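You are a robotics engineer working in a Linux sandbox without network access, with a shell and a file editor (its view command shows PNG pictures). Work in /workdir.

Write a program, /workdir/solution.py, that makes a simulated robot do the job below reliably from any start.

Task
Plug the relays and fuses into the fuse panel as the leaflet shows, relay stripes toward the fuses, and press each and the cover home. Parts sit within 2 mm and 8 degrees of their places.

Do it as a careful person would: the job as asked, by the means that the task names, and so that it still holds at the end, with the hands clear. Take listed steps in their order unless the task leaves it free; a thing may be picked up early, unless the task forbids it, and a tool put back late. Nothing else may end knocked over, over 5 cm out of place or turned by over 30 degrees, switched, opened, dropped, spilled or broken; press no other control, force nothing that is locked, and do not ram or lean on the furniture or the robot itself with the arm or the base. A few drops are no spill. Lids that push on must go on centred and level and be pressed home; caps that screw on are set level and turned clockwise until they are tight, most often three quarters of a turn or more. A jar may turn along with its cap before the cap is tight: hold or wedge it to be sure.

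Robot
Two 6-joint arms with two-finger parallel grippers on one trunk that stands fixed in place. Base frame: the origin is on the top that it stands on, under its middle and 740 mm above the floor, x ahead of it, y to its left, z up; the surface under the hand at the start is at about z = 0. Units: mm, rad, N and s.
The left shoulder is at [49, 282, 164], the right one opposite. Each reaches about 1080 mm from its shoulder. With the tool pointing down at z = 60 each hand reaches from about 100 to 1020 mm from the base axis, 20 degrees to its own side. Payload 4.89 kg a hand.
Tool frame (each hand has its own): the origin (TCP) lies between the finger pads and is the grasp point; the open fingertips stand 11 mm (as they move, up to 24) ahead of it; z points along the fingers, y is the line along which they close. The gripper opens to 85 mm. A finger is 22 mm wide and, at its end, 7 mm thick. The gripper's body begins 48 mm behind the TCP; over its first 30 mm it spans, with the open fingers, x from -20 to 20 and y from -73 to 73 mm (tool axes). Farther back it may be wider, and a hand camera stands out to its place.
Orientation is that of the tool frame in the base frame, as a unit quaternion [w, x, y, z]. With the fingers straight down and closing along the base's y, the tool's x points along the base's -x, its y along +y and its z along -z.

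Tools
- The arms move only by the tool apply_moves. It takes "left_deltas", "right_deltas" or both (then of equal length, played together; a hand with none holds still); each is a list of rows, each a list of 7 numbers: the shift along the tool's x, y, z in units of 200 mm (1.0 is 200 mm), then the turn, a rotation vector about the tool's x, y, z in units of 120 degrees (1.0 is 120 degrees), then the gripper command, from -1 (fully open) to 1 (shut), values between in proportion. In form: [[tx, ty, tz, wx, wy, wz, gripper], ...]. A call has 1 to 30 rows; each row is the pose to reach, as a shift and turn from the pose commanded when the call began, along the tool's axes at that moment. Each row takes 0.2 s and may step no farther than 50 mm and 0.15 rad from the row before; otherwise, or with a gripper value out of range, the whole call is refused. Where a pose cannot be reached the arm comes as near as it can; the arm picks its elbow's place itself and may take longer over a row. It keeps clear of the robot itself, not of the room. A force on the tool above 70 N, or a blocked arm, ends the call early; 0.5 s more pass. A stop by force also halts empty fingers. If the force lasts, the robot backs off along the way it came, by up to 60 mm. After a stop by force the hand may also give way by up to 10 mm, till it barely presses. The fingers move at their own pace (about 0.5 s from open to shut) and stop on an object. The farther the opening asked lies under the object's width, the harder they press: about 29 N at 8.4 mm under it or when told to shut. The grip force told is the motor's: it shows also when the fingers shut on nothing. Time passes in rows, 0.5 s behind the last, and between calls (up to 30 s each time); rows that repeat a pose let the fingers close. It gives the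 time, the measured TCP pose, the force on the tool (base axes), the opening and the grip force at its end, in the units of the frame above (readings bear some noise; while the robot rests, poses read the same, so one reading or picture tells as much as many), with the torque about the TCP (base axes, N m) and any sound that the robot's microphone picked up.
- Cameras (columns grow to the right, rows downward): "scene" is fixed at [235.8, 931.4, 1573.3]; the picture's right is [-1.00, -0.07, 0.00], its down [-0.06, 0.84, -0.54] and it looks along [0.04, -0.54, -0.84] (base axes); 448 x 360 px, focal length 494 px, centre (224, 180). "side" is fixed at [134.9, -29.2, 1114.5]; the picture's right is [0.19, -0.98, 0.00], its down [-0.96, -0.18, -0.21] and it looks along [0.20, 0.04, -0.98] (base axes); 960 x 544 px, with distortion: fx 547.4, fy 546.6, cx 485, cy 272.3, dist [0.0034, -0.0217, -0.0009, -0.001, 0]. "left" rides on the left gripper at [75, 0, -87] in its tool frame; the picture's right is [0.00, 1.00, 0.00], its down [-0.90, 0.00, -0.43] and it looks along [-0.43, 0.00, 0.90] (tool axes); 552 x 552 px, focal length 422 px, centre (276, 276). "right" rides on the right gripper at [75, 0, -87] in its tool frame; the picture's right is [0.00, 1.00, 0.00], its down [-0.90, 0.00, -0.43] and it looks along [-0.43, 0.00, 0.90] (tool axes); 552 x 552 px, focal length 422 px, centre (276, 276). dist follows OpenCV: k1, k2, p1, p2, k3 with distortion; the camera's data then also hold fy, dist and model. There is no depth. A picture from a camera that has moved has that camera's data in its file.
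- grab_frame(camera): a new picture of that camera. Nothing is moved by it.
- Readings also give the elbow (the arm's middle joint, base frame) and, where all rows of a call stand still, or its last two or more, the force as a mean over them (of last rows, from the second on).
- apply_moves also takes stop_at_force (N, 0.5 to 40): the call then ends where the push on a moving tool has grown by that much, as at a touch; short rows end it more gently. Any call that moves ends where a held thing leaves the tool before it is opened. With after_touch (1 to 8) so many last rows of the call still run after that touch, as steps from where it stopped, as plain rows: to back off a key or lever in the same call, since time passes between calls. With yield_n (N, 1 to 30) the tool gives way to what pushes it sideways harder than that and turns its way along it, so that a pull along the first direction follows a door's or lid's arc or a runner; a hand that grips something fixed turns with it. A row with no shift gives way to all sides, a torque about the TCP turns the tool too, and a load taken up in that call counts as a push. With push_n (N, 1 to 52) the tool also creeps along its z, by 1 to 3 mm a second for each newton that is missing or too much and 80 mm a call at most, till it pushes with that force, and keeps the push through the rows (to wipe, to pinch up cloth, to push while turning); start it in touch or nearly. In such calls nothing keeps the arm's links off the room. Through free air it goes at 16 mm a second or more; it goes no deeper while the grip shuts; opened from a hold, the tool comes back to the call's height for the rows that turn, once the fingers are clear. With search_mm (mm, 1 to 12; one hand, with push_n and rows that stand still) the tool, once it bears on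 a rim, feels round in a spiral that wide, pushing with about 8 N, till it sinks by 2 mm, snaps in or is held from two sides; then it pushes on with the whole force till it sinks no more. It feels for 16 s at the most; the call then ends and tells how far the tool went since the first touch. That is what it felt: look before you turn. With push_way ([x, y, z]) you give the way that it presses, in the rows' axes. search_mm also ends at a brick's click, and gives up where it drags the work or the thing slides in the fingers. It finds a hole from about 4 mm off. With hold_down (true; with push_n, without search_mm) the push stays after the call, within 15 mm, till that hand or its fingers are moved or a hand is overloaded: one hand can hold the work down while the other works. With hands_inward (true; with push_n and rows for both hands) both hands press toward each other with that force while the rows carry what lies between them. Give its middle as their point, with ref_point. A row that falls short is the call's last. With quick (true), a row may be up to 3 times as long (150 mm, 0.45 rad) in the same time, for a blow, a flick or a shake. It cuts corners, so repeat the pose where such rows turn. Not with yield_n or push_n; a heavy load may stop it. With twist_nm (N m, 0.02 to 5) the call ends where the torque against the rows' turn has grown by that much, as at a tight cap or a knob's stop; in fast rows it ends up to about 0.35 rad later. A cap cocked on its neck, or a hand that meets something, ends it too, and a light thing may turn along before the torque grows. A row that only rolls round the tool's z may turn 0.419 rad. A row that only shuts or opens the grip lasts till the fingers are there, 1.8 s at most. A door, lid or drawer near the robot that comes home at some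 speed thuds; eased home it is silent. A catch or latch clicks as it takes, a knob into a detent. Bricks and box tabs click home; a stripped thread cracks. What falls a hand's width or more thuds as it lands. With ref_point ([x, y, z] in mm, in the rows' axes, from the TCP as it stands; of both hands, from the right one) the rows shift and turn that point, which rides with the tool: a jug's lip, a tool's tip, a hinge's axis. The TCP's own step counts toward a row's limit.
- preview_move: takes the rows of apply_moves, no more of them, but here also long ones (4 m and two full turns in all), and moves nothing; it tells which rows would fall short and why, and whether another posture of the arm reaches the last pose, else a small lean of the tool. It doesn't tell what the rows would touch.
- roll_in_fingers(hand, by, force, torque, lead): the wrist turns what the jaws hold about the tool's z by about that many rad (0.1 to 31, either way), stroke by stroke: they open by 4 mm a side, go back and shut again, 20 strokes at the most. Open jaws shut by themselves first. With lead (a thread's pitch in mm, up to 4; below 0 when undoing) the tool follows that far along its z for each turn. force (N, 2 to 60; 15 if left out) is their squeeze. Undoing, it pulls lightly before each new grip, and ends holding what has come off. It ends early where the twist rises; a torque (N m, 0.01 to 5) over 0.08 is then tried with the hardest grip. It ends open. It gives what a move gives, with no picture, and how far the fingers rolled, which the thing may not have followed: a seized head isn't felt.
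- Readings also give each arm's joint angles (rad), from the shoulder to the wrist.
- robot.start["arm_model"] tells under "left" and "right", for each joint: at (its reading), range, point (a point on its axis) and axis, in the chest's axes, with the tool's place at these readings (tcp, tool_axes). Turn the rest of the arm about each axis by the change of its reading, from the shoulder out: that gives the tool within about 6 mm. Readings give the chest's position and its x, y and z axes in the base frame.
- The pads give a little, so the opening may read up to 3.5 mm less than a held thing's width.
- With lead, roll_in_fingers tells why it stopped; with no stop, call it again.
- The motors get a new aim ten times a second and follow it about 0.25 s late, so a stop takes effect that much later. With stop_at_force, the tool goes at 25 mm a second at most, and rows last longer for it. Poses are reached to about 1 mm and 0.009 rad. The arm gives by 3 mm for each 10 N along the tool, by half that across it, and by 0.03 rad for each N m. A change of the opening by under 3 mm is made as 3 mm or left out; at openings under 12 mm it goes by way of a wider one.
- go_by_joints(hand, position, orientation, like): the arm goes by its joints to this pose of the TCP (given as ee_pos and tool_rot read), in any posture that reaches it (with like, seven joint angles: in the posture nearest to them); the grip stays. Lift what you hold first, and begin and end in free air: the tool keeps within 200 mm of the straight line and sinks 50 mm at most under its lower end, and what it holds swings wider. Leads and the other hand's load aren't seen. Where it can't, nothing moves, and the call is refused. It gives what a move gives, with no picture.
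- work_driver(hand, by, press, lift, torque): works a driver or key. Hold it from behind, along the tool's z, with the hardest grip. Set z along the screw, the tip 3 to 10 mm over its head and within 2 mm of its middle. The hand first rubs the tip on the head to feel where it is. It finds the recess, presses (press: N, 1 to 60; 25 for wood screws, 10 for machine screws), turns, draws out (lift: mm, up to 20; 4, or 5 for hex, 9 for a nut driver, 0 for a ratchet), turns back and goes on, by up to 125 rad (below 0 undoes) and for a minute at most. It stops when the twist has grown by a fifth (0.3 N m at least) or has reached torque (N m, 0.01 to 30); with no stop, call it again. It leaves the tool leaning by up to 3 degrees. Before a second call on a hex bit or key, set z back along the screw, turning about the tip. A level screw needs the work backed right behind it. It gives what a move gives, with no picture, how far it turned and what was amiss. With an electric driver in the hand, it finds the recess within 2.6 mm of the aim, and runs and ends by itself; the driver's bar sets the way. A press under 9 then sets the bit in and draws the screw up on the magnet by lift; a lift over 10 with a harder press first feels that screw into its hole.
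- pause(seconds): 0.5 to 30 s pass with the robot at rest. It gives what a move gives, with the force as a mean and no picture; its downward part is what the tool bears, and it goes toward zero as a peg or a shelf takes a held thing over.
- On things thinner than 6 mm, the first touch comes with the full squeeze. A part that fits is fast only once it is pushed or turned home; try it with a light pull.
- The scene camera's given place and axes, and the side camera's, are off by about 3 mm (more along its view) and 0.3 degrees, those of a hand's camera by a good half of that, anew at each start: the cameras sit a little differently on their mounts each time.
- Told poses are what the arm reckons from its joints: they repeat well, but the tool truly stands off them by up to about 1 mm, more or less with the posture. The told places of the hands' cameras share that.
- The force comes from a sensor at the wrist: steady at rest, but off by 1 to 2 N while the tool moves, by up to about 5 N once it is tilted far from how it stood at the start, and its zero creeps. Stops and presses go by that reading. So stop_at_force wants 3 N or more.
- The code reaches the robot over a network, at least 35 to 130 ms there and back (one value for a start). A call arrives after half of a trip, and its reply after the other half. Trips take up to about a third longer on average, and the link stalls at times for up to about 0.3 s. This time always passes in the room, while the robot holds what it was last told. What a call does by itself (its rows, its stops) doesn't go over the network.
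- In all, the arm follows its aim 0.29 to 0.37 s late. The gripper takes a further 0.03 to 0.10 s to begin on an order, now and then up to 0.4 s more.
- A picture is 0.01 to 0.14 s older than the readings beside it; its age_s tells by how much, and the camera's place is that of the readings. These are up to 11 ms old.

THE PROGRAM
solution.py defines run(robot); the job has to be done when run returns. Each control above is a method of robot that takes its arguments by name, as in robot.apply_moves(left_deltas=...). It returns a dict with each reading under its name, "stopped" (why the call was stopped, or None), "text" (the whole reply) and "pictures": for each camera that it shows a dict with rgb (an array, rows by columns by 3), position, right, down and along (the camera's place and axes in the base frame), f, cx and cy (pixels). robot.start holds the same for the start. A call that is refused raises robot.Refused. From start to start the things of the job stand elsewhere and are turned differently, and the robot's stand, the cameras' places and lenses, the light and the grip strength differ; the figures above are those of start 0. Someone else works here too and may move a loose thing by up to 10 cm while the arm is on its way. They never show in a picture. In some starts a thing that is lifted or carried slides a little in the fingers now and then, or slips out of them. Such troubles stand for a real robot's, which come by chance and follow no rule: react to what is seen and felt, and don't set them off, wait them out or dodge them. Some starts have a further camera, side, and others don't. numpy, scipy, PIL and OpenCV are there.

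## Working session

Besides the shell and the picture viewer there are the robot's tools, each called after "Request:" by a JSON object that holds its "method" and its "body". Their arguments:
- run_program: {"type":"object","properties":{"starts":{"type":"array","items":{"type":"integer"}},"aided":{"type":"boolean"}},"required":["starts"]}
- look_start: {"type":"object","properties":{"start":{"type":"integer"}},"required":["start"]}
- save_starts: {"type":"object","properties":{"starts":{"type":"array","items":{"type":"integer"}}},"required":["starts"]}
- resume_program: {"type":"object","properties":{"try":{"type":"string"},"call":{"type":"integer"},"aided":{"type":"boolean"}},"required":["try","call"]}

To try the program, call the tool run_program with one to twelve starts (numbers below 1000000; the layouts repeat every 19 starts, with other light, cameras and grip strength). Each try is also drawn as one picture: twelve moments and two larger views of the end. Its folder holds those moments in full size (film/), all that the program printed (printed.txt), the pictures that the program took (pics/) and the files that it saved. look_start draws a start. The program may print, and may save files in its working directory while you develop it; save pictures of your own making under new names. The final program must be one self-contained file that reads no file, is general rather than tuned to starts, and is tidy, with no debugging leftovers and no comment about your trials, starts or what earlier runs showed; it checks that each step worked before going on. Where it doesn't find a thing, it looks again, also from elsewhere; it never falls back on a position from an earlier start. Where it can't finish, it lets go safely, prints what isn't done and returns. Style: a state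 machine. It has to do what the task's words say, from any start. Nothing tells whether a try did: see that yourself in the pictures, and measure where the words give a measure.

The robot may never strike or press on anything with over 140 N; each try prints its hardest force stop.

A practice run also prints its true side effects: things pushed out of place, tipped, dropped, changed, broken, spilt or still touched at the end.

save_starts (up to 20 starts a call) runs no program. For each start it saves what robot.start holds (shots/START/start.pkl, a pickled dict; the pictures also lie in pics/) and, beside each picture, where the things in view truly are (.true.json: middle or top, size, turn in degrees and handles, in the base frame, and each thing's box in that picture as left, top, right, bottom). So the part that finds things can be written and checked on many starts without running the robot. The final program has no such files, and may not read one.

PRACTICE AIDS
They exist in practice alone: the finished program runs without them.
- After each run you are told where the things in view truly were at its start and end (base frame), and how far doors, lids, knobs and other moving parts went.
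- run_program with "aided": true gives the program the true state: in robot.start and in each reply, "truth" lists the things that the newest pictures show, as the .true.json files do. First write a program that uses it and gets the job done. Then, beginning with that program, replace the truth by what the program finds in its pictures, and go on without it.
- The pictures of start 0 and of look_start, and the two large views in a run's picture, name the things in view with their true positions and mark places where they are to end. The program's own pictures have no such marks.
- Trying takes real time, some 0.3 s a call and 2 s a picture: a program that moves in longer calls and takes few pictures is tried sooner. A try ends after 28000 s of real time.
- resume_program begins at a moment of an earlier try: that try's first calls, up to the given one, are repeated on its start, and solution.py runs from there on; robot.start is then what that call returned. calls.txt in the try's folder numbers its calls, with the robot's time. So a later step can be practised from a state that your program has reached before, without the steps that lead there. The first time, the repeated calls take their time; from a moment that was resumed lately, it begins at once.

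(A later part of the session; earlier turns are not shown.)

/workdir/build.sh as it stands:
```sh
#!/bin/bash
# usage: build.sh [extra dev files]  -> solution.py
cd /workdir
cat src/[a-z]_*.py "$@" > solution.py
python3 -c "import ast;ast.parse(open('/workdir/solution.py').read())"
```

```bash
cd /workdir; cat src/h_plan.py src/i_rig.py
```

```text
# --------------------------------------------------------------------------------------
# Planning how to take, carry and drag things
# --------------------------------------------------------------------------------------

HOVER = 40.0
LET_GO_HEIGHT = 4.0
SELF_MARGINS = (55.0, 30.0, 12.0)
GRIP_WIDTH = {"fuse": 29.1, "relay": 28.0, "cover": 42.0}
# Points (across, up) on a side face that the pads should cover, and how many make a full grip.
# A fuse is held by its lip.
GRIP_ZONE = {"fuse": grid(np.linspace(-4, 4, 7), (-0.5, -1.5, -2.5, -6, -10)),
             "relay": grid(np.linspace(-12, 12, 7), (-2, -5, -9, -13, -17, -22)),
             "cover": grid([*range(-88, -15, 8), -9, -3, 3, 9, *range(16, 89, 8)], (5, 10, 15, 20, 25))}
FULL_GRIP = {"fuse": 35, "relay": 42, "cover": 40}
SOCKET_ROOM = {"fuse": 0.3, "relay": 1.5, "cover": 1.5}
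CLOSING_TURNS = {"fuse": [0], "relay": [0, 90], "cover": [0]}
# The attitudes in which a thing may be laid down to be taken anew.
LAID_DOWN = {kind: [(LYING[kind][0] @ turn(Z, roll * DEG), LYING[kind][1]) for roll in rolls]
             for kind, rolls in (("fuse", [0, 180]), ("relay", [0, 90, 180, 270]), ("cover", [0]))}
LAID_DOWN["relay"].append(ON_ITS_PINS)
STEEPEST_LEAN = 66 * DEG


@dataclass
class Move:
    """Takes a thing with the tool at grasp, in the thing's frame, and brings it to the goal."""
    arm: Arm
    grasp: np.ndarray
    opening: float
    goal: np.ndarray
    merit: float = 0.0
    plugs_in: bool = False


def finger_height(tools, gap):
    return placed(tools, finger_points(gap))[..., 2].min(axis=-1)


def hand_height(tools):
    spheres = hand_spheres(WIDE_OPEN)
    return (placed(tools, spheres[:, :3])[..., 2] - spheres[:, 3]).min(axis=-1)


def upright_enough(tools):
    return -tools[..., 2, 2] > math.cos(STEEPEST_LEAN)


def grasps_of(kind, rests):
    """Tool poses in a thing's frame, and how well the pads cover its grip zone at each.

    Each rest is a pose of the thing and the height that the fingers must stay above there.
    """
    zone, width = GRIP_ZONE[kind], GRIP_WIDTH[kind]
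    zone, tip = np.c_[np.zeros(len(zone)), zone], fingertip(width)
    reach = np.abs(zone[:, 1]).max() / 2 + 6
    quarter, lean, flip, across = grid(CLOSING_TURNS[kind], range(0, 360, 5), (0, 180),
                                       np.linspace(-reach, reach, 11)).T
    sides = turn(Z, quarter * DEG)
    grasps = (sides @ shift(zone.mean(axis=0)) @ turn(X, lean * DEG) @ frame(Y, -Z) @ turn(Z, flip * DEG)
              @ shift(across[:, None] * X + (12 - tip) * Z))
    usable = np.all([upright_enough(pose @ grasps) for pose, _ in rests], axis=0)
    grasps, sides = grasps[usable], sides[usable]
    back = np.zeros(len(grasps))
    for pose, floor in rests:
        tools = pose @ grasps
        back = np.maximum(back, (floor - finger_height(tools, width)) / -tools[:, 2, 2])
    back = back + np.array([[0], [2], [4], [8], [12], [16]])
    grasps = grasps @ shift(-back[..., None] * Z)
    hand = hand_spheres(width)
    clear = (SHAPES[kind][0].distance(placed(grasps, hand[:, :3])) > hand[:, 3]).all(axis=-1)
    pads = placed(inverse(grasps) @ sides, zone)
    holds = (ramp(PAD_HALF_WIDTH - np.abs(pads[..., 0]), -1, 1) * ramp(tip - pads[..., 2], -1, 1)).sum(axis=-1)
    return grasps.reshape(-1, 4, 4), (clear * holds).ravel() / FULL_GRIP[kind]


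def varied(grasps, merits, count):
    """The numbers of the best grasps, no two of them of nearly the same attitude."""
    chosen, merits = [], merits.copy()
    while len(chosen) < count and (merits > 0).any():
        chosen.append(merits.argmax())
        merits[apart(grasps[chosen[-1]], grasps)[1] < 0.25] = -1
    return chosen


class Planner:
    """Finds ways to handle one thing among the others."""

    def __init__(self, thing, others, homes, rooms, failures):
        self.thing, self.others, self.homes, self.rooms, self.failures = thing, others, homes, rooms, failures
        self.kind, self.width, self.arms = thing.kind, GRIP_WIDTH[thing.kind], list(rooms)
        self.panel = next(other for other in others if other.kind == "panel")
        up = np.abs(thing.pose[2])
        self.on_edge = {"fuse": up[1] < 0.3, "relay": False, "cover": up[0] > 0.8}[self.kind]
        self.rest = (thing.pose, floor_under(thing.centre, others) + 1.5)
        # After each failure the fingers are given more room.
        self.finger_room = 1 + min(1.5 * len(failures), 4)

    def spare(self, arm, tools, opening, shuts=True):
        """The room that is left when the hand comes straight down to each of these poses and shuts there."""
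        room, shut = self.rooms[arm], finger_points(self.width - 6) if opening and shuts else None
        spare = room.clearance(arm.chain, tools, opening, shut, on_table=True)
        for height in (HOVER, 12):
            free = spare > 0
            spare[free] = np.minimum(spare[free], room.clearance(arm.chain, raised(tools[free], height), opening, shut))
        for failed_arm, failed in self.failures:
            if failed_arm is arm and len(tools):
                distance, angle = apart(failed, tools)
                spare[(distance < 20) & (angle < 0.2)] = -1
        return spare

    def picks(self, arm, pose, grasps, holds):
        """The merit of each grasp, below zero where it can't be taken, and the opening for it."""
        tools = pose @ grasps
        merits, openings = np.full(len(tools), -1.0), np.zeros(len(tools))
        for play, bonus in ((16, 0.15), (9, 0.0)):
            opening = self.width + play
            spare = self.spare(arm, tools, opening)
            for height in (10, 20):
                fingers = placed(raised(tools, height), finger_points(opening))
                spare[SHAPES[self.kind][0].moved(pose).distance(fingers).min(axis=-1) < 2] = -1
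            merit = np.where(spare > self.finger_room, holds + bonus + np.minimum(spare, 7) / 20, -1)
            openings[merit > merits], merits = opening, np.maximum(merit, merits)
        return merits, openings

    def plug_grasps(self, arm, rest, home):
        """The grasps of a resting thing with which an arm can also plug it in."""
        home = raised(home, LET_GO_HEIGHT)
        grasps, holds = grasps_of(self.kind, [rest, (home, PANEL_TOP + LET_GO_HEIGHT + 1)])
        grasps, holds = grasps[holds > 0.4], holds[holds > 0.4]
        spare = self.spare(arm, home @ grasps, self.width + 9)
        usable = spare > SOCKET_ROOM[self.kind]
        if self.rooms[arm].self_margin == SELF_MARGINS[-1]:
            # As a last resort the fingers may brush a neighbour's sides.
            usable = self.spare(arm, home @ grasps, self.width + 9, shuts=False) > 1.5
        steepness = -np.maximum((home @ grasps)[:, 2, 2], (rest[0] @ grasps)[:, 2, 2])
        merits = holds + np.clip(spare, 0, 7) / 15 + 0.3 * ramp(spare, 0.3, 2.3) + 0.8 * steepness
        return grasps[usable], merits[usable]

    def direct(self):
        """The best move that takes the thing straight to one of its homes, or None."""
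        moves = []
        for (rank, arm), home in itertools.product(enumerate(self.arms), self.homes[:2 * self.thing.facing_known]):
            grasps, holds = self.plug_grasps(arm, self.rest, home)
            merits, openings = self.picks(arm, self.thing.pose, grasps, holds)
            if (merits > 0).any():
                best = merits.argmax()
                moves.append(Move(arm, grasps[best], openings[best], home, merits[best] - 0.05 * rank, True))
        return max(moves, key=lambda move: move.merit, default=None)

    def free_places(self):
        """Places on the table with room around them, the handiest first."""
        places = grid(np.arange(90, 640, 30), np.arange(-540, 541, 30), [8])
        room = np.min([box.distance(places) for other in self.others for box in other.boxes()], axis=0)
        inside = -TABLE.moved(self.panel.pose).distance(places - 100 * Z)
        cost = length(places - self.panel.centre) + 0.5 * length(places - self.thing.centre) - 2 * np.minimum(room, 80)
        return places[np.argsort(cost)][((room > 45) & (inside > 80))[np.argsort(cost)]]

    def final_grasps(self, attitude):
        """A few arms and grasps that would plug the thing in from this attitude."""
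        found, pose = [], at_rest(self.kind, attitude, 0, 0, 0)
        for arm, home in itertools.product(self.arms, self.homes):
            grasps, holds = self.plug_grasps(arm, (pose, 1.5), home)
            found += [(arm, grasps[index]) for index in varied(grasps, holds * (hand_height(pose @ grasps) > 12), 4)]
        return found

    def handy_picks(self, arm, rests):
        """A few good moves of different attitude that only take the thing up."""
        grasps, holds = grasps_of(self.kind, rests)
        grasps, holds = grasps[holds > 0.25], holds[holds > 0.25]
        merits, openings = self.picks(arm, rests[0][0], grasps, holds - 0.5 * (1 + (rests[0][0] @ grasps)[:, 2, 2]))
        return [Move(arm, grasps[index], openings[index], None, merits[index]) for index in varied(grasps, merits, 6)]

    def fetch(self):
        """A move that lays the thing down where it can be taken for plugging in, or None."""
        places = self.free_places()
        # A cover that lies open side up is turned over in two moves, by way of its end.
        attitudes = COVER_ON_END if self.kind == "cover" and self.thing.pose[2, 2] < -0.5 else LAID_DOWN[self.kind]
        for attitude in sorted(attitudes, key=lambda attitude: -attitude[0][2, :3] @ self.thing.pose[2, :3]):
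            rests = [self.rest, (at_rest(self.kind, attitude, 0, 0, 0), 1.5)]
            moves = sorted((move for arm in self.arms for move in self.handy_picks(arm, rests)),
                           key=lambda move: -move.merit)
            finals = self.final_grasps(attitude) if moves else []
            for first in range(0, len(places) if finals else 0, 40):
                x, y, yaw = np.array([(*place[:2], yaw * DEG) for place in places[first:first + 40]
                                      for yaw in range(0, 360, 30)]).T
                goals, usable = at_rest(self.kind, attitude, x, y, yaw), np.zeros(len(x), bool)
                for arm, grasp in finals:
                    usable[~usable] = self.spare(arm, goals[~usable] @ grasp, self.width + 16) > 9
                for move in moves:
                    free = goals[usable][self.spare(move.arm, goals[usable] @ move.grasp, self.width + 16) > 6]
                    if len(free):
                        # The hand should not have to swing far with its load.
                        joints = move.arm.chain.solve(np.array([self.thing.pose, *free]) @ move.grasp)[0]
                        move.goal = free[np.argmin(np.abs(joints[1:] - joints[0]).sum(axis=-1)
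                                                   + np.linspace(0, 2, len(free)))]
                        return move
        return None

    def slides(self):
        """Shifts over the table that meet nothing, those that leave most room beside the thing first."""
        thing = self.thing
        boxes = POST + [box for other in self.others for box in other.boxes()]
        bearing, distance = grid(np.arange(0, 360, 10) * DEG, (20, 35, 60, 100, 160)).T
        slides = distance[:, None] * turn(Z, bearing)[:, :3, 0]

        def gaps(points):
            return np.min([box.distance(points).min(axis=-1) for box in boxes], axis=0)

        points = placed(thing.pose, outline_points(self.kind)[::2])
        passing = gaps(points + np.linspace(0, 1, 15)[:, None, None, None] * slides[:, None])
        rubbing = np.maximum(np.minimum(passing[0], 2) - passing.min(axis=0), 0)
        across = thing.pose[:3, :2].T[np.abs(thing.pose[2, :2]).argmin()]
        beside = placed(upright(*thing.centre[:2], heading(across), thing.centre[2]), grid((-26, 26), (-11, 11), [0]))
        inward = length(thing.centre - self.panel.centre) - length(thing.centre + slides - self.panel.centre)
        merits = (np.minimum(gaps(beside + slides[:, None]), 18) + 0.3 * np.minimum(passing[-1], 20)
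                  + 0.05 * inward - 0.05 * distance - 8 * rubbing)
        merits[TABLE.moved(self.panel.pose).distance((thing.centre + slides) * (1, 1, 0) - 100 * Z) > -50] = -np.inf
        if self.on_edge:
            # What stands on an edge is to be tipped over.
            thinnest = thing.pose[:3, SHAPES[self.kind][0].half.argmin()]
            merits[(np.abs(unit(slides) @ thinnest) < 0.7) | (distance > 60)] -= 20
        if thing.centre[2] > PANEL_TOP + 8:
            # Fingers that slip off it must not get far among the parts on the panel.
            merits[distance > 35] -= 30
        chosen = []
        while len(chosen) < 10 and merits.max() > -15:
            chosen.append(slides[merits.argmax()])
            merits[length(slides - chosen[-1]) < 0.4 * length(chosen[-1])] = -np.inf
        return chosen

    def drag(self):
        """A move that slides the thing under the shut fingertips, if it can to where it can be taken; or None."""
        thing = self.thing
        if (self.rooms[self.arms[0]].self_margin > SELF_MARGINS[-1] and not self.on_edge
                and any(self.handy_picks(arm, [self.rest]) for arm in self.arms)):
            return None
        top = thing.centre + (60 - min(entry_depth(box, thing.centre + 60 * Z, -Z) for box in thing.boxes())) * Z
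        lean, bearing, spin = grid((0, 18, 36, 52), range(0, 360, 30), range(0, 360, 45)).T * DEG
        tools = turn(Z, bearing) @ turn(Y, lean) @ turn(Z, spin - bearing) @ FINGERS_DOWN
        tips = placed(tools, finger_points(0))
        lowest = np.exp(tips[..., 2].min(axis=-1, keepdims=True) - tips[..., 2])[..., None]
        tools = shift(top - np.sum(tips * lowest, axis=1) / lowest.sum(axis=1)) @ tools
        starts = {arm: self.spare(arm, raised(tools, 2), 0) for arm in self.arms}
        moves = []
        for slide, arm in itertools.product(self.slides(), self.arms):
            spare = starts[arm].copy()
            for share in (1, 0.66, 0.33):
                free = spare > 1
                spare[free] = np.minimum(spare[free], self.spare(arm, shift(share * slide + 2 * Z) @ tools[free], 0))
            if spare.max() > 1:
                best = np.where(spare > 1, np.minimum(spare, 6) - 20 * lean, -np.inf).argmax()
                # A cover on its side tips only when it is pressed at its leading edge.
                lead = shift(17 * unit(slide) * (self.on_edge and self.kind == "cover"))
                move = Move(arm, inverse(thing.pose) @ lead @ tools[best], 0.0, shift(slide) @ thing.pose)
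                rest = (shift(0.9 * slide) @ thing.pose, self.rest[1])
                if any(self.handy_picks(taker, [rest]) for taker in self.arms):
                    return move
                moves.append(move)
        return min(moves, key=lambda move: length(origin_of(move.goal) - self.panel.centre), default=None)


# --------------------------------------------------------------------------------------
# Both arms among the things on the table
# --------------------------------------------------------------------------------------

# What is kept clear of until the table has been seen, and the layer that no route enters.
UNKNOWN_TABLE = [Box.spanning((400, -350, 0), (900, 400, 275)), Box.spanning((-100, -700, 0), (900, 700, 50))]
UNKNOWN_WALL = Box.spanning((640, -2000, 0), (1200, 2000, 2000))
LOW_LAYER = Box.spanning((-2000, -2000, 0), (2000, 2000, 30))
NEXT_TABLES = [Box.spanning((x, side * 1160 - 500, -PANEL_TOP), (600, side * 1160 + 500, top))
               for side in (-1, 1) for x, top in ((-600, 50), (170, 280))]


class Rig:
    """Moves the arms about without touching anything, and takes pictures."""

    def __init__(self, robot):
        self.robot = robot
        self.arms = [Arm(robot, "left"), Arm(robot, "right")]
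        self.things, self.keep_out = [], list(UNKNOWN_TABLE)
        self.table_colours = {}

    def other(self, arm):
        return self.arms[1 - self.arms.index(arm)]

    def room(self, arm, margin, things=None, postures=PARKINGS):
        other = self.other(arm)
        boxes = [box for thing in (self.things if things is None else things) for box in thing.boxes()]
        return Room(self.keep_out + boxes,
                    [np.vstack([other.chain.foot(), other.chain.whole(q, WIDE_OPEN)]) for q in postures], margin)

    def route(self, arm, goal, posture, margin, load=None):
        room = self.room(arm, margin, postures=[posture])
        room.boxes.append(LOW_LAYER)
        return room.route(arm.chain, arm.aim, goal, max(arm.opening, arm.gap), load)

    def park(self, arm, parkings=PARKINGS):
        for margin, q in itertools.product(SELF_MARGINS, parkings):
            path = self.route(arm, arm.chain.tool(q), self.other(arm).joints, margin)
            if path is not None and (arm.can_follow(path) or margin == SELF_MARGINS[-1]):
                arm.opening = WIDE_OPEN if arm.gap > 60 else arm.opening
                if arm.follow(path):
                    return True
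        return False

    def go(self, arm, goal, load=None, then=()):
        """Brings the tool to a pose from which it can go on to these, with the other arm out of its way."""
        other = self.other(arm)
        self.arms = [arm, other]
        parkings = sorted(PARKINGS, key=lambda q: length(q - other.joints))
        for margin, q in itertools.product(SELF_MARGINS, parkings):
            path = self.route(arm, goal, q, margin, load)
            if (path is not None and (length(q - other.joints) < 0.1 or self.park(other, [q]))
                    and arm.can_follow(path, then)):
                return arm.follow(path)
        return False

    def shoot(self, arm):
        """A shot of a hand's camera, and where the robot was when it was taken."""
        other = self.other(arm)
        spheres = np.vstack([arm.chain.foot(), other.chain.foot(), other.chain.whole(other.joints, other.gap),
                             *arm.chain.spheres(arm.joints, arm.gap)[:2]])
        return self.robot.grab_frame(camera=arm.name)["pictures"][arm.name], arm.gap, spheres

    def picture(self, arm, hidden_by, exposure=None):
        shot, gap, spheres = exposure or self.shoot(arm)
        picture = Picture(shot, self.table_colours[arm.name], arm.camera_error, gap, spheres)
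        picture.hide(hidden_by)
        return picture

    def sight(self, arm, tools, points, things):
        """For each tool pose, which of the points its camera would see."""
        cameras = tools @ CAMERA_ON_TOOL
        own = np.concatenate(arm.chain.spheres(arm.chain.solve(tools)[0], WIDE_OPEN)[:3], axis=-2)
        fixed = np.vstack([arm.chain.foot(), self.other(arm).chain.foot()])
        seen = in_frame(cameras, points)
        for row, eye, spheres in zip(seen, origin_of(cameras), own):
            row &= ~blocked(eye, points, np.vstack([spheres, fixed]))
            for box in POST + [box for thing in things for box in thing.boxes()]:
                row &= entry_depth(box, eye, points - eye) > 1
        return seen

    def open_views(self, arm, tools, margin):
        room = self.room(arm, margin)
        room.boxes.append(LOW_LAYER)
        return tools[room.clearance(arm.chain, tools, WIDE_OPEN) > 8]

    def look(self, target, direction, distance, hidden_by, earlier=(), arms=None):
        """A picture of a point from about that direction and distance, unlike the earlier ones; or None."""
        tools = np.concatenate([view_poses(target, distance + more, np.array([8, 24, 40, 54]) * DEG,
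                                           np.arange(0, 360, 20) * DEG) for more in (0, 70)])
        near = [thing for thing in hidden_by if min(box.distance(target) for box in thing.boxes()) < 150]
        points = target + grid((-12, 0, 12), (-12, 0, 12), [4])
        offers = []
        for margin, (rank, arm) in itertools.product(SELF_MARGINS[:2], enumerate(arms or self.arms)):
            views = self.open_views(arm, tools, margin)
            if len(views):
                rays = origin_of(views @ CAMERA_ON_TOOL) - target
                travel = np.abs(arm.chain.solve(views)[0] - arm.joints).max(axis=-1)
                merits = (3 * unit(rays) @ direction + 3 * self.sight(arm, views, points, near).mean(axis=-1)
                          - 0.08 * travel - length(rays) / 300 - 0.1 * rank + margin / 100)
                for picture in earlier:
                    likeness = unit(rays) @ unit(picture.eye - target)
                    merits -= np.where(likeness > 0.99, np.inf, 1.5 * ramp(likeness, 0.88, 0.97))
                offers += [(merits[index], arm, views[index]) for index in np.argsort(-merits)[:3]
                           if np.isfinite(merits[index])]
        for _, arm, view in sorted(offers, key=lambda offer: -offer[0])[:4]:
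            arm.opening = WIDE_OPEN
            if self.go(arm, view):
                return self.picture(arm, hidden_by)
        return None

    def scan(self, hidden_by):
        """Pictures that cover the table, each time from other places."""
        cells = grid(np.arange(-60, 720, 40), np.arange(-620, 661, 40), [10])
        worth = np.where((np.abs(cells[:, 1]) < 480) & (cells[:, 0] < 600), 1, 0.35)
        seen, exposures = np.zeros(len(cells)), []
        for arm in list(self.arms):
            arm.opening = WIDE_OPEN
            targets = grid((80, 230, 380, 530), arm.chain.side * np.array([0, 160, 320, 480]), [0])
            targets[:, :2] += RANDOM.uniform(-30, 30, 2)
            bearings = (np.arange(8) + RANDOM.uniform()) * 45 * DEG
            views = np.concatenate([view_poses(target, 430, [0, 22 * DEG], bearings) for target in targets])
            views = self.open_views(arm, views, SELF_MARGINS[0])
            sights = self.sight(arm, views, cells, []) & (arm.chain.side * cells[:, 1] > -60)
            for _ in range(7):
                gains = sights @ (worth * 0.35 ** seen)
                best = np.argmax(gains / (3 + np.abs(arm.chain.solve(views)[0] - arm.joints).max(axis=-1)))
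                if self.go(arm, views[best]):
                    exposures.append((arm, self.shoot(arm)))
                    seen += sights[best]
                sights[best] = False
        for arm in self.arms:
            if arm.name not in self.table_colours:
                self.table_colours[arm.name] = table_colour([shot for by, (shot, _, _) in exposures if by is arm])
        return [self.picture(arm, hidden_by, exposure) for arm, exposure in exposures]
```

```bash
cd /workdir; cat src/j_job.py
```

```text
# --------------------------------------------------------------------------------------
# The job
# --------------------------------------------------------------------------------------

LEAST_EVIDENCE = {"fuse": 0.6, "relay": 0.5, "cover": 0.43}
# Where the pins are tried, relative to the socket, when they don't go in at first.
PECKS = np.array(sorted(grid((0, -1.3, 1.3, -2.6, 2.6), (0, -1.4, 1.4, -2.8, 2.8, -4.2, 4.2), [0]),
                        key=lambda peck: length(peck * (1.2, 1, 1))))[:23]
MOST_SURVEYS, MOST_TRIES = 10, 30


class State(enum.Enum):
    START = enum.auto()
    FIND_PANEL = enum.auto()
    MEASURE_PANEL = enum.auto()
    SURVEY = enum.auto()
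    LOCATE = enum.auto()
    PLAN = enum.auto()
    APPROACH = enum.auto()
    DRAG = enum.auto()
    PICK = enum.auto()
    CARRY = enum.auto()
    SET_DOWN = enum.auto()
    PLUG_IN = enum.auto()
    PRESS = enum.auto()
    CHECK_PARTS = enum.auto()
    NOTE_PANEL = enum.auto()
    SEEK_COVER = enum.auto()
    RECOVER = enum.auto()
    FINISH = enum.auto()
    DONE = enum.auto()


class Job:
    """The state machine: each state is the method of its name, which returns the next state."""

    def __init__(self, robot):
        self.rig = Rig(robot)
        self.steps = STEPS + [("cover", "", 0)]
        self.fixed, self.panels, self.seated = [], {}, {}
        self.offsets = {arm: np.zeros(3) for arm in self.rig.arms}
        self.pictures, self.panel_views, self.phantoms, self.failures = [], [], [], []
        self.part = self.move = self.doubted = self.gripped = None
        self.surveys = self.tries = 0

    def run(self):
        state = State.START
        while state is not State.DONE:
            try:
                state = getattr(self, state.name.lower())()
            except (ValueError, IndexError, cv2.error) as error:
                print(f"{state.name} failed: {error}")
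                state = {State.RECOVER: State.FINISH, State.FINISH: State.DONE}.get(state, State.RECOVER)

    # What is known

    @property
    def others(self):
        return [thing for thing in self.rig.things if thing is not self.part]

    @property
    def loose(self):
        return [thing for thing in self.rig.things if thing not in self.fixed]

    @property
    def missing(self):
        return [f"{colour} {kind}".strip() for kind, colour, _ in self.steps]

    def home(self, arm):
        """Where the step's part belongs, as this arm reckons its own poses."""
        kind, _, socket = self.steps[0]
        return self.panels[arm] @ home_on_panel(kind, socket)

    def holding(self):
        widest = 9 if self.part.kind == "cover" and not self.move.plugs_in else 2.5
        return -5 < self.move.arm.gap - GRIP_WIDTH[self.part.kind] < widest

    def take_stock(self, pictures):
        """Finds the blocks and all that is still loose."""
        things = list(self.fixed)
        blocks = ["relay block", "fuse block"]
        for picture in pictures:
            picture.hide(things)
        view = TopView(pictures)
        things += choose([found for kind in blocks for found in find_large(kind, view, things)], blocks, 0.45)
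        for picture in pictures:
            picture.hide(things)
        view = TopView(pictures)

        def rated(found):
            return [(score - 0.1 * sum(name == thing.name and length(thing.centre - place) < 15
                                       for name, place in self.phantoms), thing) for score, thing in found]

        candidates = [candidate for kind, colour in sorted({step[:2] for step in self.steps})
                      for candidate in rated(find_loose(kind, colour, view, things))]
        kind, colour, _ = self.steps[0]
        if kind != "cover" and not choose(candidates, [f"{colour} {kind}"], LEAST_EVIDENCE[kind] - 0.1):
            candidates += rated(find_parts(kind, colour, view, things, any_attitude=True))
        self.rig.things = things + choose(candidates, self.missing, 0.3)
        self.part = None

    # States

    def start(self):
        """Lifts both hands well above the table and draws them back."""
        for arm in self.rig.arms:
            arm.line(raised(arm.aim, max(390 - arm.aim[2, 3], 10)))
        for arm in self.rig.arms:
            self.rig.park(arm)
        self.rig.keep_out.append(UNKNOWN_WALL)
        return State.FIND_PANEL

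    def find_panel(self):
        self.surveys += 1
        if self.surveys > MOST_SURVEYS:
            return State.FINISH
        pictures = self.rig.scan([])
        leaflet = find_leaflet(pictures)
        for picture in pictures:
            picture.hide([leaflet])
        panels = choose(find_large("panel", TopView(pictures), [leaflet]), ["panel"], 0.5)
        if not panels:
            return State.FIND_PANEL
        self.fixed = [panels[0], leaflet]
        self.rig.keep_out = [WALL.moved(leaflet.pose)] + [box.moved(panels[0].pose) for box in NEXT_TABLES]
        self.take_stock(pictures)
        return State.MEASURE_PANEL

    def measure_panel(self):
        """Each hand sights the slots from several sides, which also tells how its camera sits."""
        panel = self.fixed[0]
        for arm in list(self.rig.arms):
            pictures = []
            for y, lean in ((0, (-0.2, 0)), (-60, (0, 0.45)), (0, (0.45, 0)), (60, (0, -0.45))):
                target = placed(panel.pose, y * Y[None])[0]
                picture = self.rig.look(target, unit(np.r_[lean, 1]), 230, [], pictures, [arm])
                pictures += [picture] if picture else []
            measured = measure_panel(pictures, panel.pose)
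            if measured is None:
                return State.FIND_PANEL
            self.panels[arm], arm.camera_error = measured
        panel.pose = between(*self.panels.values(), 0.5)
        return State.LOCATE

    def survey(self):
        self.surveys += 1
        if self.surveys > MOST_SURVEYS:
            return State.FINISH
        self.take_stock(self.rig.scan(self.fixed))
        return State.SEEK_COVER if self.panel_views else State.LOCATE

    def locate(self):
        """Looks closely at a part for the present step, and at what lies around it."""
        self.tries += 1
        if self.tries > MOST_TRIES:
            return State.FINISH
        kind, colour, _ = self.steps[0]
        if self.part is None:
            loose = [thing for thing in self.loose if (thing.kind, thing.colour) == (kind, colour)]
            if not loose:
                return State.SURVEY
            # One that has fallen on the panel goes first, as it may be in the way there.
            self.part = max(loose, key=lambda thing: self.fixed[0].boxes()[0].distance(thing.centre * (1, 1, 0)) < 5)
        part, others = self.part, self.others
        found, evidence, self.pictures = part, 0.0, []
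        for number in range(4):
            side = {"relay": found.pose[:3, 2], "fuse": 0.6 * found.pose[:3, 2],
                    "cover": -np.sign(found.pose[0, 0]) * found.pose[:3, 0]}[kind]
            picture = self.rig.look(found.centre, unit(1.1 * Z + side * (number > 0)), 260 if kind == "cover" else 180,
                                    others, self.pictures)
            if picture is None:
                break
            self.pictures.append(picture)
            found, evidence = examine(found if evidence > LEAST_EVIDENCE[kind] else part, self.pictures, others)
            if evidence < LEAST_EVIDENCE[kind] - 0.2 or number and found.facing_known:
                break
        if evidence < LEAST_EVIDENCE[kind] or intrudes(found, self.fixed) or not true_to_colour(found, self.pictures):
            return self.search_nearby()
        part.pose, part.facing_known = found.pose, found.facing_known
        if kind == "cover" and self.surveys and upside_down(part, self.pictures):
            part.pose, part.facing_known = part.pose @ shift(COVER_HEIGHT * Z) @ turn(Y, math.pi), False
        self.refit_neighbours()
        return State.PLAN

    def search_nearby(self):
        """Looks for the missing part in the newest pictures; failing that, all over the table."""
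        part, others = self.part, self.others
        self.phantoms.append((part.name, part.centre))
        candidates = find_loose(part.kind, part.colour, TopView(self.pictures), others) if self.pictures else []
        found = choose([(score, thing) for score, thing in candidates if length(thing.centre - part.centre) > 8],
                       [part.name], LEAST_EVIDENCE[part.kind])
        if not found:
            return State.SURVEY
        part.pose = found[0].pose
        return State.LOCATE

    def refit_neighbours(self):
        for thing in self.others:
            if thing not in self.fixed and min(box.distance(self.part.centre) for box in thing.boxes()) < 70:
                for picture in self.pictures:
                    picture.hide([other for other in self.rig.things if other is not thing])
                pose, evidence = refit(thing, self.pictures)
                if evidence > 0.55:
                    thing.pose = pose

    def plan(self):
        """Chooses between taking the part straight home, laying it down elsewhere first, and dragging it free."""
        home = self.home(self.rig.arms[0])
        homes = [home, home @ turn(Z, math.pi)][:2 if self.part.kind == "fuse" else 1]
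        takes = [(way, margin) for margin in SELF_MARGINS for way in (Planner.direct, Planner.fetch)]
        drags = [(Planner.drag, margin) for margin in SELF_MARGINS]
        # Tight grasps come after dragging, unless that has been tried for long.
        for way, margin in takes[:4] + drags[:2] + takes[4:] + drags[2:] if self.tries < 6 else takes + drags:
            rooms = {arm: self.rig.room(arm, margin, self.others) for arm in self.rig.arms}
            self.move = way(Planner(self.part, self.others, homes, rooms, self.failures))
            if self.move:
                if self.move.plugs_in:
                    self.move.goal = self.home(self.move.arm) @ inverse(home) @ self.move.goal
                return State.APPROACH
        self.failures = []
        return State.SURVEY

    def give_up_pose(self, tool):
        self.failures.append((self.move.arm, tool))
        self.tries += 1

    def approach(self):
        """Brings the hand over the part and checks that it is still there."""
        arm, part = self.move.arm, self.part
        if self.tries > MOST_TRIES:
            return State.FINISH
        tool, slid = part.pose @ self.move.grasp, self.move.goal @ self.move.grasp
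        then = [tool, raised(tool, HOVER)] if self.move.opening else [tool, slid, raised(slid, HOVER)]
        if not self.rig.go(arm, raised(tool, HOVER), then=then):
            arm.grip(self.move.opening)
            if not self.rig.go(arm, raised(tool, HOVER), then=then):
                self.give_up_pose(tool)
                return State.PLAN
        picture = self.rig.picture(arm, self.others)
        if picture.shows(part.boxes()[0].corners()[None], 45).mean() > 0.4:
            pose, evidence = refit(part, [picture])
            if evidence > LEAST_EVIDENCE[part.kind] - 0.12 and apart(pose, part.pose)[0] < 5:
                part.pose = between(part.pose, pose, 0.25)
            elif self.doubted is None or length(self.doubted - part.centre) > 4:
                self.doubted = part.centre
                return State.LOCATE
        arm.grip(self.move.opening)
        return State.PICK if self.move.opening else State.DRAG

    def drag(self):
        """Presses lightly on the part's top with shut fingers and slides it."""
        arm, tool = self.move.arm, self.part.pose @ self.move.grasp
        slide = origin_of(self.move.goal) - origin_of(self.part.pose)
        arm.line(raised(tool, 10), stop_at_force=5)
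        touched = not arm.line(raised(tool, -6), step=1.5, stop_at_force=3.5)
        if touched and apart(tool, arm.pose)[0] < 12:
            start = arm.pose
            arm.line(shift(slide) @ start, step=4, push_n=5, push_way=(-start[2, :3]).tolist())
            self.part.pose = shift(0.9 * (origin_of(arm.pose) - origin_of(start)) * (1, 1, 0)) @ self.part.pose
        else:
            self.give_up_pose(tool)
        arm.line(raised(arm.pose, HOVER + 5))
        return State.LOCATE

    def pick(self):
        part, move, arm = self.part, self.move, self.move.arm
        tool = part.pose @ move.grasp
        arm.line(raised(tool, HOVER - 5))
        arm.line(tool, step=5, rest=2, stop_at_force=6)
        if apart(tool, arm.pose)[0] < 3.5:
            if arm.reply["stopped"]:
                arm.line(raised(arm.pose, 2))
            # The jaws centre and square the part; what is off within their plane stays.
            off = inverse(tool) @ arm.pose
            move.grasp = nudged(move.grasp, np.r_[origin_of(off), turn_vector(off)] * (1, 0, 1, 0, 1, 0))
            arm.grip(0.0)
            if self.holding():
                # The cover is too clear to be watched in the hand.
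                self.gripped = self.rig.picture(arm, []) if move.plugs_in and part.kind != "cover" else None
                arm.line(raised(arm.aim, HOVER), step=14)
                self.rig.things = self.others
                return State.CARRY
            arm.grip(move.opening)
        self.give_up_pose(tool)
        arm.line(raised(arm.pose, HOVER + 5))
        return State.LOCATE

    def carry(self):
        move, arm = self.move, self.move.arm
        load = placed(inverse(move.grasp), outline_points(self.part.kind))
        tool = move.goal @ move.grasp
        arrived = self.holding() and self.rig.go(arm, raised(tool, HOVER), load, [tool])
        if not self.holding():
            return self.dropped()
        if not arrived:
            return self.take_back()
        if self.gripped and has_slid(self.part.kind, move.grasp, self.gripped, self.rig.picture(arm, [])):
            return self.take_back()
        return State.PLUG_IN if move.plugs_in else State.SET_DOWN

    def dropped(self):
        """Notes that the part has left the fingers and lies somewhere below them."""
        arm = self.move.arm
        self.part.pose = at_rest(self.part.kind, LYING[self.part.kind], *origin_of(arm.pose)[:2], 0.0)
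        self.rig.things = self.others + [self.part]
        arm.line(raised(arm.pose, HOVER))
        return State.SURVEY

    def take_back(self):
        """Turns the move into one that lays the part down where it was taken."""
        move = self.move
        if move.goal is self.part.pose:
            return State.FINISH
        self.give_up_pose(move.goal @ move.grasp)
        move.goal, move.plugs_in, self.gripped = self.part.pose, False, None
        return State.CARRY

    def let_go(self, pose):
        arm = self.move.arm
        arm.grip(max(GRIP_WIDTH[self.part.kind] + 9, arm.gap + 8))
        self.part.pose = pose
        self.rig.things = self.others + [self.part]
        arm.line(raised(arm.pose, HOVER), step=14)

    def set_down(self):
        move, arm = self.move, self.move.arm
        tool = move.goal @ move.grasp
        if arm.line(raised(tool, 8), step=8, stop_at_force=6):
            arm.line(raised(tool, -4), step=1.5, stop_at_force=4)
        if not self.holding():
            return self.dropped()
        if arm.pose[2, 3] - tool[2, 3] > 12 and move.goal is not self.part.pose:
            arm.line(raised(tool, HOVER + 10))
            return self.take_back()
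        self.let_go(move.goal)
        return State.LOCATE

    def plug_in(self):
        """Lowers the pins into the socket, feeling around for it if they stand on the panel."""
        move, arm = self.move, self.move.arm
        tool, rims = move.goal @ move.grasp, [9.0 if self.part.kind == "cover" else PIN_LENGTH]

        def place():
            return origin_of(arm.pose @ inverse(move.grasp)) - origin_of(move.goal)

        if self.part.kind == "fuse":
            # A fuse stands only with its pins well in, so their ends are first felt on the panel beside the slots.
            aside = move.goal[:3, 1] * math.copysign(6, move.goal[:3, 1] @ tool[:3, 2])
            if arm.line(shift(aside + (PIN_LENGTH + 4) * Z) @ tool, step=8, stop_at_force=6):
                arm.line(raised(arm.aim, -8), step=1.0, stop_at_force=5)
            rims = [np.clip(place()[2], PIN_LENGTH - 4, PIN_LENGTH + 3)]
        for peck in PECKS + self.offsets[arm]:
            rim = min(np.percentile(rims, 75), rims[0] + 2)
            if place()[2] < rim + 4:
                arm.line(raised(arm.pose, rim + 5 - place()[2]))
            arm.line(shift(peck + (rim + 3) * Z) @ tool, step=8, rest=2, stop_at_force=6)
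            for least, force in ((-5, 8), (1.5, 8), (3, 13)):
                if least < rim - place()[2] < 7:
                    arm.line(raised(arm.aim, rim - 11.5 - place()[2]), step=1.5, stop_at_force=force)
            if not self.holding():
                return self.dropped()
            if rim - place()[2] > 4.3:
                self.offsets[arm] += 0.4 * (np.clip(place(), -2, 2) * (1, 1, 0) - self.offsets[arm])
                self.let_go(raised(move.goal, np.clip(place()[2], 0, 6)))
                return State.PRESS
            rims.append(place()[2])
            if len(rims) > 3 and min(rims[1:]) > rims[0] + 5:
                break
        arm.line(raised(arm.pose, HOVER))
        return self.take_back()

    def go_over(self, arm, kind, home):
        """Brings the hand over a thing at home. Returns the pose in which shut fingers touch its top, or None."""
        top = shift(self.offsets[arm]) @ raised(home, SHAPES[kind][0].corners()[:, 2].max() + fingertip(0))
        tools = top @ turn(Z, np.arange(4) * 90 * DEG) @ FINGERS_DOWN
        tools = tools[np.argsort(np.abs(arm.chain.solve(tools)[0] - arm.joints).max(axis=-1))]
        return next((tool for tool in tools if self.rig.go(arm, raised(tool, HOVER - 10))), None)

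    def push_home(self, arm, tool):
        """Presses down with shut fingers; tells whether they end at the height of the pose."""
        arm.opening = 0.0
        arm.line(raised(tool, 14), rest=3 if arm.gap > 5 else 1)
        for force in (28, 40):
            arm.line(raised(tool, -16), step=2, stop_at_force=force)
            height = arm.pose[2, 3] - tool[2, 3]
            if not 1.3 < height < 8:
                break
            arm.line(raised(arm.pose, 4))
        arm.line(raised(tool, HOVER - 10))
        return -3 < height <= 1.3

    def press(self):
        """Looks whether the part stands in its socket, presses it home and checks its height."""
        arm, part, home = self.move.arm, self.part, self.move.goal
        for along in (0, -85, 85) if part.kind == "cover" else [0]:
            tool = self.go_over(arm, part.kind, home @ shift(along * Y))
            if tool is None:
                return State.LOCATE
            if part.kind != "cover":
                pose, evidence = refit(part, [self.rig.picture(arm, self.others)])
                if evidence < 0.36 or apart(pose, part.pose)[0] > 6:
                    return State.LOCATE
            if not self.push_home(arm, tool):
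                self.tries += 1
                return State.PLAN if part.kind == "cover" else State.LOCATE
        part.pose = home
        self.fixed.append(part)
        self.seated[self.steps.pop(0)] = part
        self.part, self.failures, self.tries, self.surveys = None, [], 0, 0
        return {0: State.FINISH, 1: State.CHECK_PARTS}.get(len(self.steps), State.LOCATE)

    def check_parts(self):
        """Before the cover goes on, feels whether every part still sits home; takes up again what doesn't."""
        arm, loose = self.move.arm, []
        for step, part in list(self.seated.items()):
            tool = self.go_over(arm, part.kind, self.panels[arm] @ home_on_panel(step[0], step[2]))
            if tool is not None and not self.push_home(arm, tool):
                loose.append(step)
                self.fixed.remove(self.seated.pop(step))
        self.steps = loose + self.steps
        return State.SURVEY if loose else State.NOTE_PANEL

    def note_panel(self):
        """Takes pictures of the filled panel: if the clear cover falls there, it shows only against these."""
        pictures, covers = [], [thing for thing in self.loose if thing.kind == "cover"]
        for lean in ((0, 0), (-0.5, 0.5), (-0.5, -0.5), (0.6, 0)):
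            picture = self.rig.look(self.fixed[0].centre, unit(np.r_[lean, 1]), 380, covers, pictures)
            if picture:
                pictures.append(picture)
                self.panel_views.append((self.rig.arms[0], self.rig.arms[0].aim, picture))
        return State.LOCATE

    def seek_cover(self):
        """Looks whether the cover has come to rest on the panel or leans against it."""
        pictures = []
        for arm, tool, earlier in self.panel_views:
            arm.opening = WIDE_OPEN
            if self.rig.go(arm, tool):
                pictures.append(self.rig.picture(arm, []))
                pictures[-1].subtract(earlier, self.fixed[0].pose)
        cover = find_fallen_cover(pictures)
        if cover is None:
            return State.LOCATE
        self.rig.things = [thing for thing in self.rig.things if thing.kind != "cover"] + [cover]
        self.part, self.doubted = cover, cover.centre
        return State.PLAN

    def lay_down(self):
        """Lowers what is still held till it rests, and lets it go."""
        if self.part and self.move and self.holding() and not self.move.arm.opening:
            arm = self.move.arm
            arm.line(raised(arm.pose, -arm.pose[2, 3]), step=5, stop_at_force=5)
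            self.let_go(arm.pose @ inverse(self.move.grasp))

    def recover(self):
        """After a state has broken off, begins again by looking."""
        self.lay_down()
        return State.SURVEY if len(self.panels) == 2 else State.FIND_PANEL

    def finish(self):
        """Clears the hands away and tells what isn't done."""
        self.lay_down()
        for arm in self.rig.arms:
            self.rig.park(arm)
        print("Not done: " + ", ".join(self.missing) if self.steps else "All parts and the cover are pressed home.")
        return State.DONE


def run(robot):
    Job(robot).run()
```

```bash
cd /workdir; ./build.sh; wc -l solution.py; cat dev/brief.sh; cat dev/trace.py; cat dev/stress.py; cat dev/fromsnap.py; cat dev/lib.py
```

```text
2137 solution.py
#!/bin/bash
# brief.sh RUNPREFIX : notable events
for f in runs/$1_start*/log.txt; do echo "$(basename $(dirname $f)) snaps $(grep -c 'heard: snap' $f) drops $(grep -c 'left the tool' $f) slid $(grep -c SLID $f) goFAIL $(grep -c 'go FAILED' $f) pecks $(grep -c ' 8 stop' $f)"; grep -E "REFUSED|wrong|push_home|blocked|its limit|out of reach|Traceback" $f | sed 's/  */ /g' | cut -c1-170 | head -${2:-4}; done


# ---- development tracing
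import pickle, time, traceback
np.set_printoptions(precision=1,suppress=True,linewidth=200)
LOG=[]; SHOTS=[]; T0=time.time(); CUR={'state':'','calls':0,'truth':None}
def log(*a): LOG.append(' '.join(str(x) for x in a))
class Spy:
    def __init__(s,r): s.r=r; s.start=r.start; s.Refused=r.Refused
    def apply_moves(s,**k):
        try: r=s.r.apply_moves(**k)
        except s.Refused as e: log('    REFUSED',e); raise
        CUR['calls']+=1; CUR['time']=r['time']; h='left' if 'left_deltas' in k else 'right'
        j=CUR['job']; dep=''
        if CUR['state']=='PLUG_IN':
            a=j.move.arm; old=a.reply; a.reply=r; dep='off %s'%(origin_of(a.pose@inverse(j.move.grasp))-origin_of(j.move.goal)); a.reply=old
        heard=[l for l in r['text'].splitlines() if l.startswith('heard') or 'short' in l]
        if r['stopped'] or heard or (CUR['state']=='PLUG_IN' and k.get('stop_at_force',0)>7) or 'push_n' in k:
            log('      #%d'%CUR['calls'],h[0],np.array(r[h+'_ee_pos']),'F',np.array(r[h+'_force']),'gap',r[h+'_finger_gap'],k.get('stop_at_force',k.get('push_n','')),('stop' if 'changed by' in str(r['stopped']) else str(r['stopped'])[:150]) if r['stopped'] else '',dep,*[x[:150] for x in heard])
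        return r
    def grab_frame(s,camera):
        r=s.r.grab_frame(camera=camera); CUR['calls']+=1; CUR['truth']=r.get('truth'); return r
    def preview_move(s,**k):
        try: r=s.r.preview_move(**k)
        except s.Refused as e: log('    preview refused',e); raise
        CUR['calls']+=1
        if 'fall short' in r['text']: log('    preview',r['text'][:170])
        return r
    def __getattr__(s,n): return getattr(s.r,n)
def wrap(cls,name,after):
    f=getattr(cls,name) if cls else globals()[name]
    def g(*a,**k):
        r=f(*a,**k); after(r,*a,**k); return r
    setattr(cls,name,g) if cls else globals().__setitem__(name,g)
def _shot(r,rig,arm):
    p=dict(r[0]); p['jpg']=cv2.imencode('.png',p.pop('rgb'))[1]; j=CUR['job']
    SHOTS.append(dict(state=CUR['state'],call=CUR['calls'],pic=p,gap=r[1],spheres=r[2],cam=arm.name,err=arm.camera_error,pose=arm.pose,truth=CUR['truth'],colour=rig.table_colours.get(arm.name),
        things=[(t.kind,t.pose,t.colour) for t in j.others],part=j.part and (j.part.kind,j.part.pose,j.part.colour),grasp=j.move and j.move.grasp,goal=j.move and j.move.goal))
wrap(Rig,'shoot',_shot)
wrap(Rig,'go',lambda r,rig,arm,goal,*a,**k: r or log('    go FAILED',arm.name,origin_of(goal),'at',origin_of(arm.pose)))
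wrap(None,'examine',lambda r,t,p,o: log('    examine pic',len(SHOTS)-1,r[0].centre,'z',(10*r[0].pose[:3,2]).round(),'ev %.2f'%r[1],r[0].facing_known))
wrap(None,'refit',lambda r,t,p: t is CUR['job'].part and log('    refit pic',len(SHOTS)-1,origin_of(r[0])-origin_of(t.pose),'%.1fdeg'%(apart(r[0],t.pose)[1]/DEG),'ev %.2f'%r[1]))
wrap(None,'find_fallen_cover',lambda r,p: log('    fallen cover pics',len(SHOTS)-len(p),len(SHOTS)-1,r and (r.centre,(10*r.pose[:3,2]).round(),round(heading(r.pose[:3,1])/DEG)),[(t['centre'],t['yaw'],t['tilt']) for t in CUR['truth'] or [] if 'cover' in t['name']]))
wrap(Job,'push_home',lambda r,j,a,t: r or log('    push_home FAILED'))
wrap(None,'has_slid',lambda r,*a: r and log('    SLID pic',len(SHOTS)-1))
wrap(None,'true_to_colour',lambda r,t,p: r or log('    wrong colour'))
wrap(Job,'take_stock',lambda r,j,p: log('    stock',len(j.rig.things),[(t.name,*map(int,t.centre[:2])) for t in j.rig.things if t not in j.fixed] if CUR['state']=='SURVEY' else ''))
SNAPS={}; RESUME=None
import io,base64,zlib
class _P(pickle.Pickler):
    def persistent_id(s,o):
        if isinstance(o,Spy): return 'spy'
        if isinstance(o,Picture): return 'none'
        if isinstance(o,type) and o.__name__ in globals() and globals()[o.__name__] is o and o.__module__==Job.__module__: return 'cls:'+o.__name__
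        if isinstance(o,dict) and 'pictures' in o and 'text' in o: return 'reply'
def snap(job):
    b=io.BytesIO(); _P(b).dump(job); return b.getvalue()
def unsnap(data,spy,reply):
    u=pickle.Unpickler(io.BytesIO(data)); u.persistent_load=lambda k:{'spy':spy,'none':None,'reply':reply}[k] if k[:4]!='cls:' else globals()[k[4:]]
    job=u.load(); job.pictures=[]; job.panel_views=[]; return job
def run(robot):
    if RESUME:
        name,CUR['calls'],data=pickle.loads(zlib.decompress(base64.b64decode(RESUME))); job=unsnap(data,Spy(robot),robot.start); state=State[name]
    else: job=Job(Spy(robot)); state=State.START
    CUR['job']=job; seq=''
    try:
        while state is not State.DONE:
            CUR['state']=state.name
            if state is not State.START: SNAPS[CUR['calls'],state.name]=zlib.compress(snap(job))
            if state is State.APPROACH:
                m=job.move; log('    move',m.arm.name,'plug' if m.plugs_in else 'fetch' if m.opening else 'drag','lean %.0f'%(np.arccos(min(1,-(job.part.pose@m.grasp)[2,2]))/DEG),'open',m.opening,'merit %.2f'%m.merit,'to',origin_of(m.goal))
            log(state.name,len(STEPS)+1-len(job.steps),job.steps[0][:2] if job.steps and state is State.LOCATE else '','#%d t%.0f r%.0f'%(CUR['calls'],CUR.get('time',0),time.time()-T0))
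            seq+={'SURVEY':'S','LOCATE':'l','DRAG':'D','SET_DOWN':'F','PLUG_IN':'i','PRESS':'p ','FIND_PANEL':'S ','CHECK_PARTS':'C ','SEEK_COVER':'K'}.get(state.name,'')
            if len(STEPS)+1-len(job.steps)>=STOP_AFTER: break
            state=getattr(job,state.name.lower())()
    except Exception:
        log(traceback.format_exc()); print(traceback.format_exc()[-600:])
    print(seq,'t%.0f r%.0f'%(CUR.get('time',0),time.time()-T0))
    open('log.txt','w').write('\n'.join(LOG)+'\n'); pickle.dump(SHOTS,open('shots.pkl','wb')); pickle.dump(SNAPS,open('snaps.pkl','wb'))
STOP_AFTER=99

# ---- experiment: let parts go on their way now and then
import random
_rnd=random.Random()
def _carry(self):
    move,arm=self.move,self.move.arm
    if _rnd.random()>(0.3 if move.plugs_in else 0.15) or CUR.get('dropped',{}).get(len(self.steps),0)>=1: return _old_carry(self)
    CUR.setdefault('dropped',{})[len(self.steps)]=1
    load = placed(inverse(move.grasp), outline_points(self.part.kind)); tool=move.goal@move.grasp
    follow=arm.follow; did=[]
    def part(path):
        if not arm.opening and arm.gap>20:
            i=int(_rnd.uniform(0.25,0.97)*len(path)); did.append(1)
            follow(path[:i+1]); log('    INDUCED drop at',origin_of(arm.pose).round())
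            arm.opening=arm.gap+14; arm.send([path[min(i+k,len(path)-1)] for k in (1,2,3,3)]); arm.grip(0); return False
        return follow(path)
    arm.follow=part
    self.rig.go(arm, raised(tool, HOVER), load, [tool]); del arm.follow
    return self.dropped() if did else _old_carry(self)
_old_carry=Job.carry; Job.carry=_carry
exec(open('/workdir/dev/fake.py').read())
import io,zlib
def job_of(run,call,state):
    data=zlib.decompress(pickle.load(open(f'/workdir/runs/{run}/snaps.pkl','rb'))[call,state])
    st=start_of(0)
    u=pickle.Unpickler(io.BytesIO(data)); u.persistent_load=lambda k:{'spy':FakeRobot(st),'none':None,'reply':st}[k] if k[:4]!='cls:' else globals()[k[4:]]
    job=u.load(); job.pictures=[]; return job
import glob,sys,pickle,json,time
for _f in sorted(glob.glob('/workdir/src/[a-z]_*.py')): exec(compile(open(_f).read(),_f,'exec'))
sys.path.insert(0,'/workdir/dev')
from truth import truth
from mont import mont
np.set_printoptions(precision=2,suppress=True,linewidth=200)
def start_of(s): return pickle.load(open(f'/workdir/shots/{s}/start.pkl','rb'))
exec(open('/workdir/dev/truthworld.py').read())
def dataset(s):
    f=sorted(glob.glob(f'/workdir/runs/*_start{s}/data.pkl'))[-1]
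    D=pickle.load(open(f,'rb'))
    for l in D['log']: l['pic']['rgb']=cv2.imdecode(l['pic'].pop('png'),1)
    D['truth']=[t for t in D['truth'] if t['name'].split()[-1] in('fuse','relay','cover','block','leaflet')]
    return D
def scatter(sets,xr,yr,size=560):
    im=np.full((size,size,3),255,np.uint8)
    f=lambda x,y:(int((x-xr[0])/(xr[1]-xr[0])*size),int((yr[1]-y)/(yr[1]-yr[0])*size))
    st=0.1 if xr[1]-xr[0]<1.3 else 0.5
    for v in np.arange(-5,5,st):
        cv2.line(im,f(v,yr[0]),f(v,yr[1]),(225,)*3); cv2.line(im,f(xr[0],v),f(xr[1],v),(225,)*3)
        cv2.putText(im,'%.1f'%v,(f(v,0)[0],size-4),0,0.4,(0,0,0)); cv2.putText(im,'%.1f'%v,(2,f(0,v)[1]),0,0.4,(0,0,0))
    for c,P in sets:
        for x,y in P: cv2.circle(im,f(x,y),1,c,-1)
    return im
def load(s):
    D=dataset(s); ch={h:Chain(h,D['start']) for h in('left','right')}
    col={h:table_colour([l['pic'] for l in D['log'] if l['cam']==h and l['tag']=='survey']) for h in ch}
    def pic(i):
        l=D['log'][i]; h=l['cam']; o='left' if h=='right' else 'right'
        sp=np.vstack([ch[h].foot(),ch[o].foot(),ch[o].whole(l['q'][o],l['gap'][o]),*ch[h].spheres(l['q'][h],85)[:2]])
        return Picture(l['pic'],col[h],np.zeros(6),l['gap'][h],sp)
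    D['pic']=pic; return D
def draw(im,p,boxes,c=(0,255,0),k=1,off=(0,0)):
    for b in boxes:
        uv,d=p.project(b.corners()); uv=((uv-off)*k-0.5)*16
        for i,j in itertools.combinations(range(8),2):
            if np.abs(CORNERS[i]-CORNERS[j]).sum()==2 and min(d[i],d[j])>5: cv2.line(im,np.int32(uv[i]),np.int32(uv[j]),c,1,cv2.LINE_AA,4)
    return im
COLS=dict(black=(0,0,0),blue=(40,80,220),white=(150,150,170),yellow=(200,190,0),green=(0,170,0),orange=(255,130,0),red=(220,0,0))
def layout(things,title='',k=0.62):
    im=np.full((int(760*k),int(1200*k),3),255,np.uint8)
    f=lambda P:np.int32(np.c_[(600-P[:,1])*k,(660-P[:,0])*k]*16)
    for t in things:
        for b in t.boxes():
            cv2.polylines(im,[cv2.convexHull(f(b.corners()))],True,COLS.get(t.colour,(120,90,60)),1,cv2.LINE_AA,4)
    for c,r in(((60,420),78),((60,-420),78),((0,0),46)): cv2.circle(im,f(np.array([c]))[0],int(r*k*16),(90,90,90),1,cv2.LINE_AA,4)
    cv2.putText(im,title,(4,16),0,0.6,(0,0,0)); return im
def shots(run):
    S=pickle.load(open(f'/workdir/runs/{run}/shots.pkl','rb'))
    cols={s['cam']:s['colour'] for s in S if s['colour'] is not None}
    def pic(i,hide=True):
        s=S[i]; p=dict(s['pic']); p['rgb']=cv2.imdecode(p['jpg'],1)
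        P=Picture(p,cols[s['cam']],s['err'],s['gap'],s['spheres'])
        if hide: P.hide([Thing(*t) for t in s['things']])
        return P
    return S,pic
```

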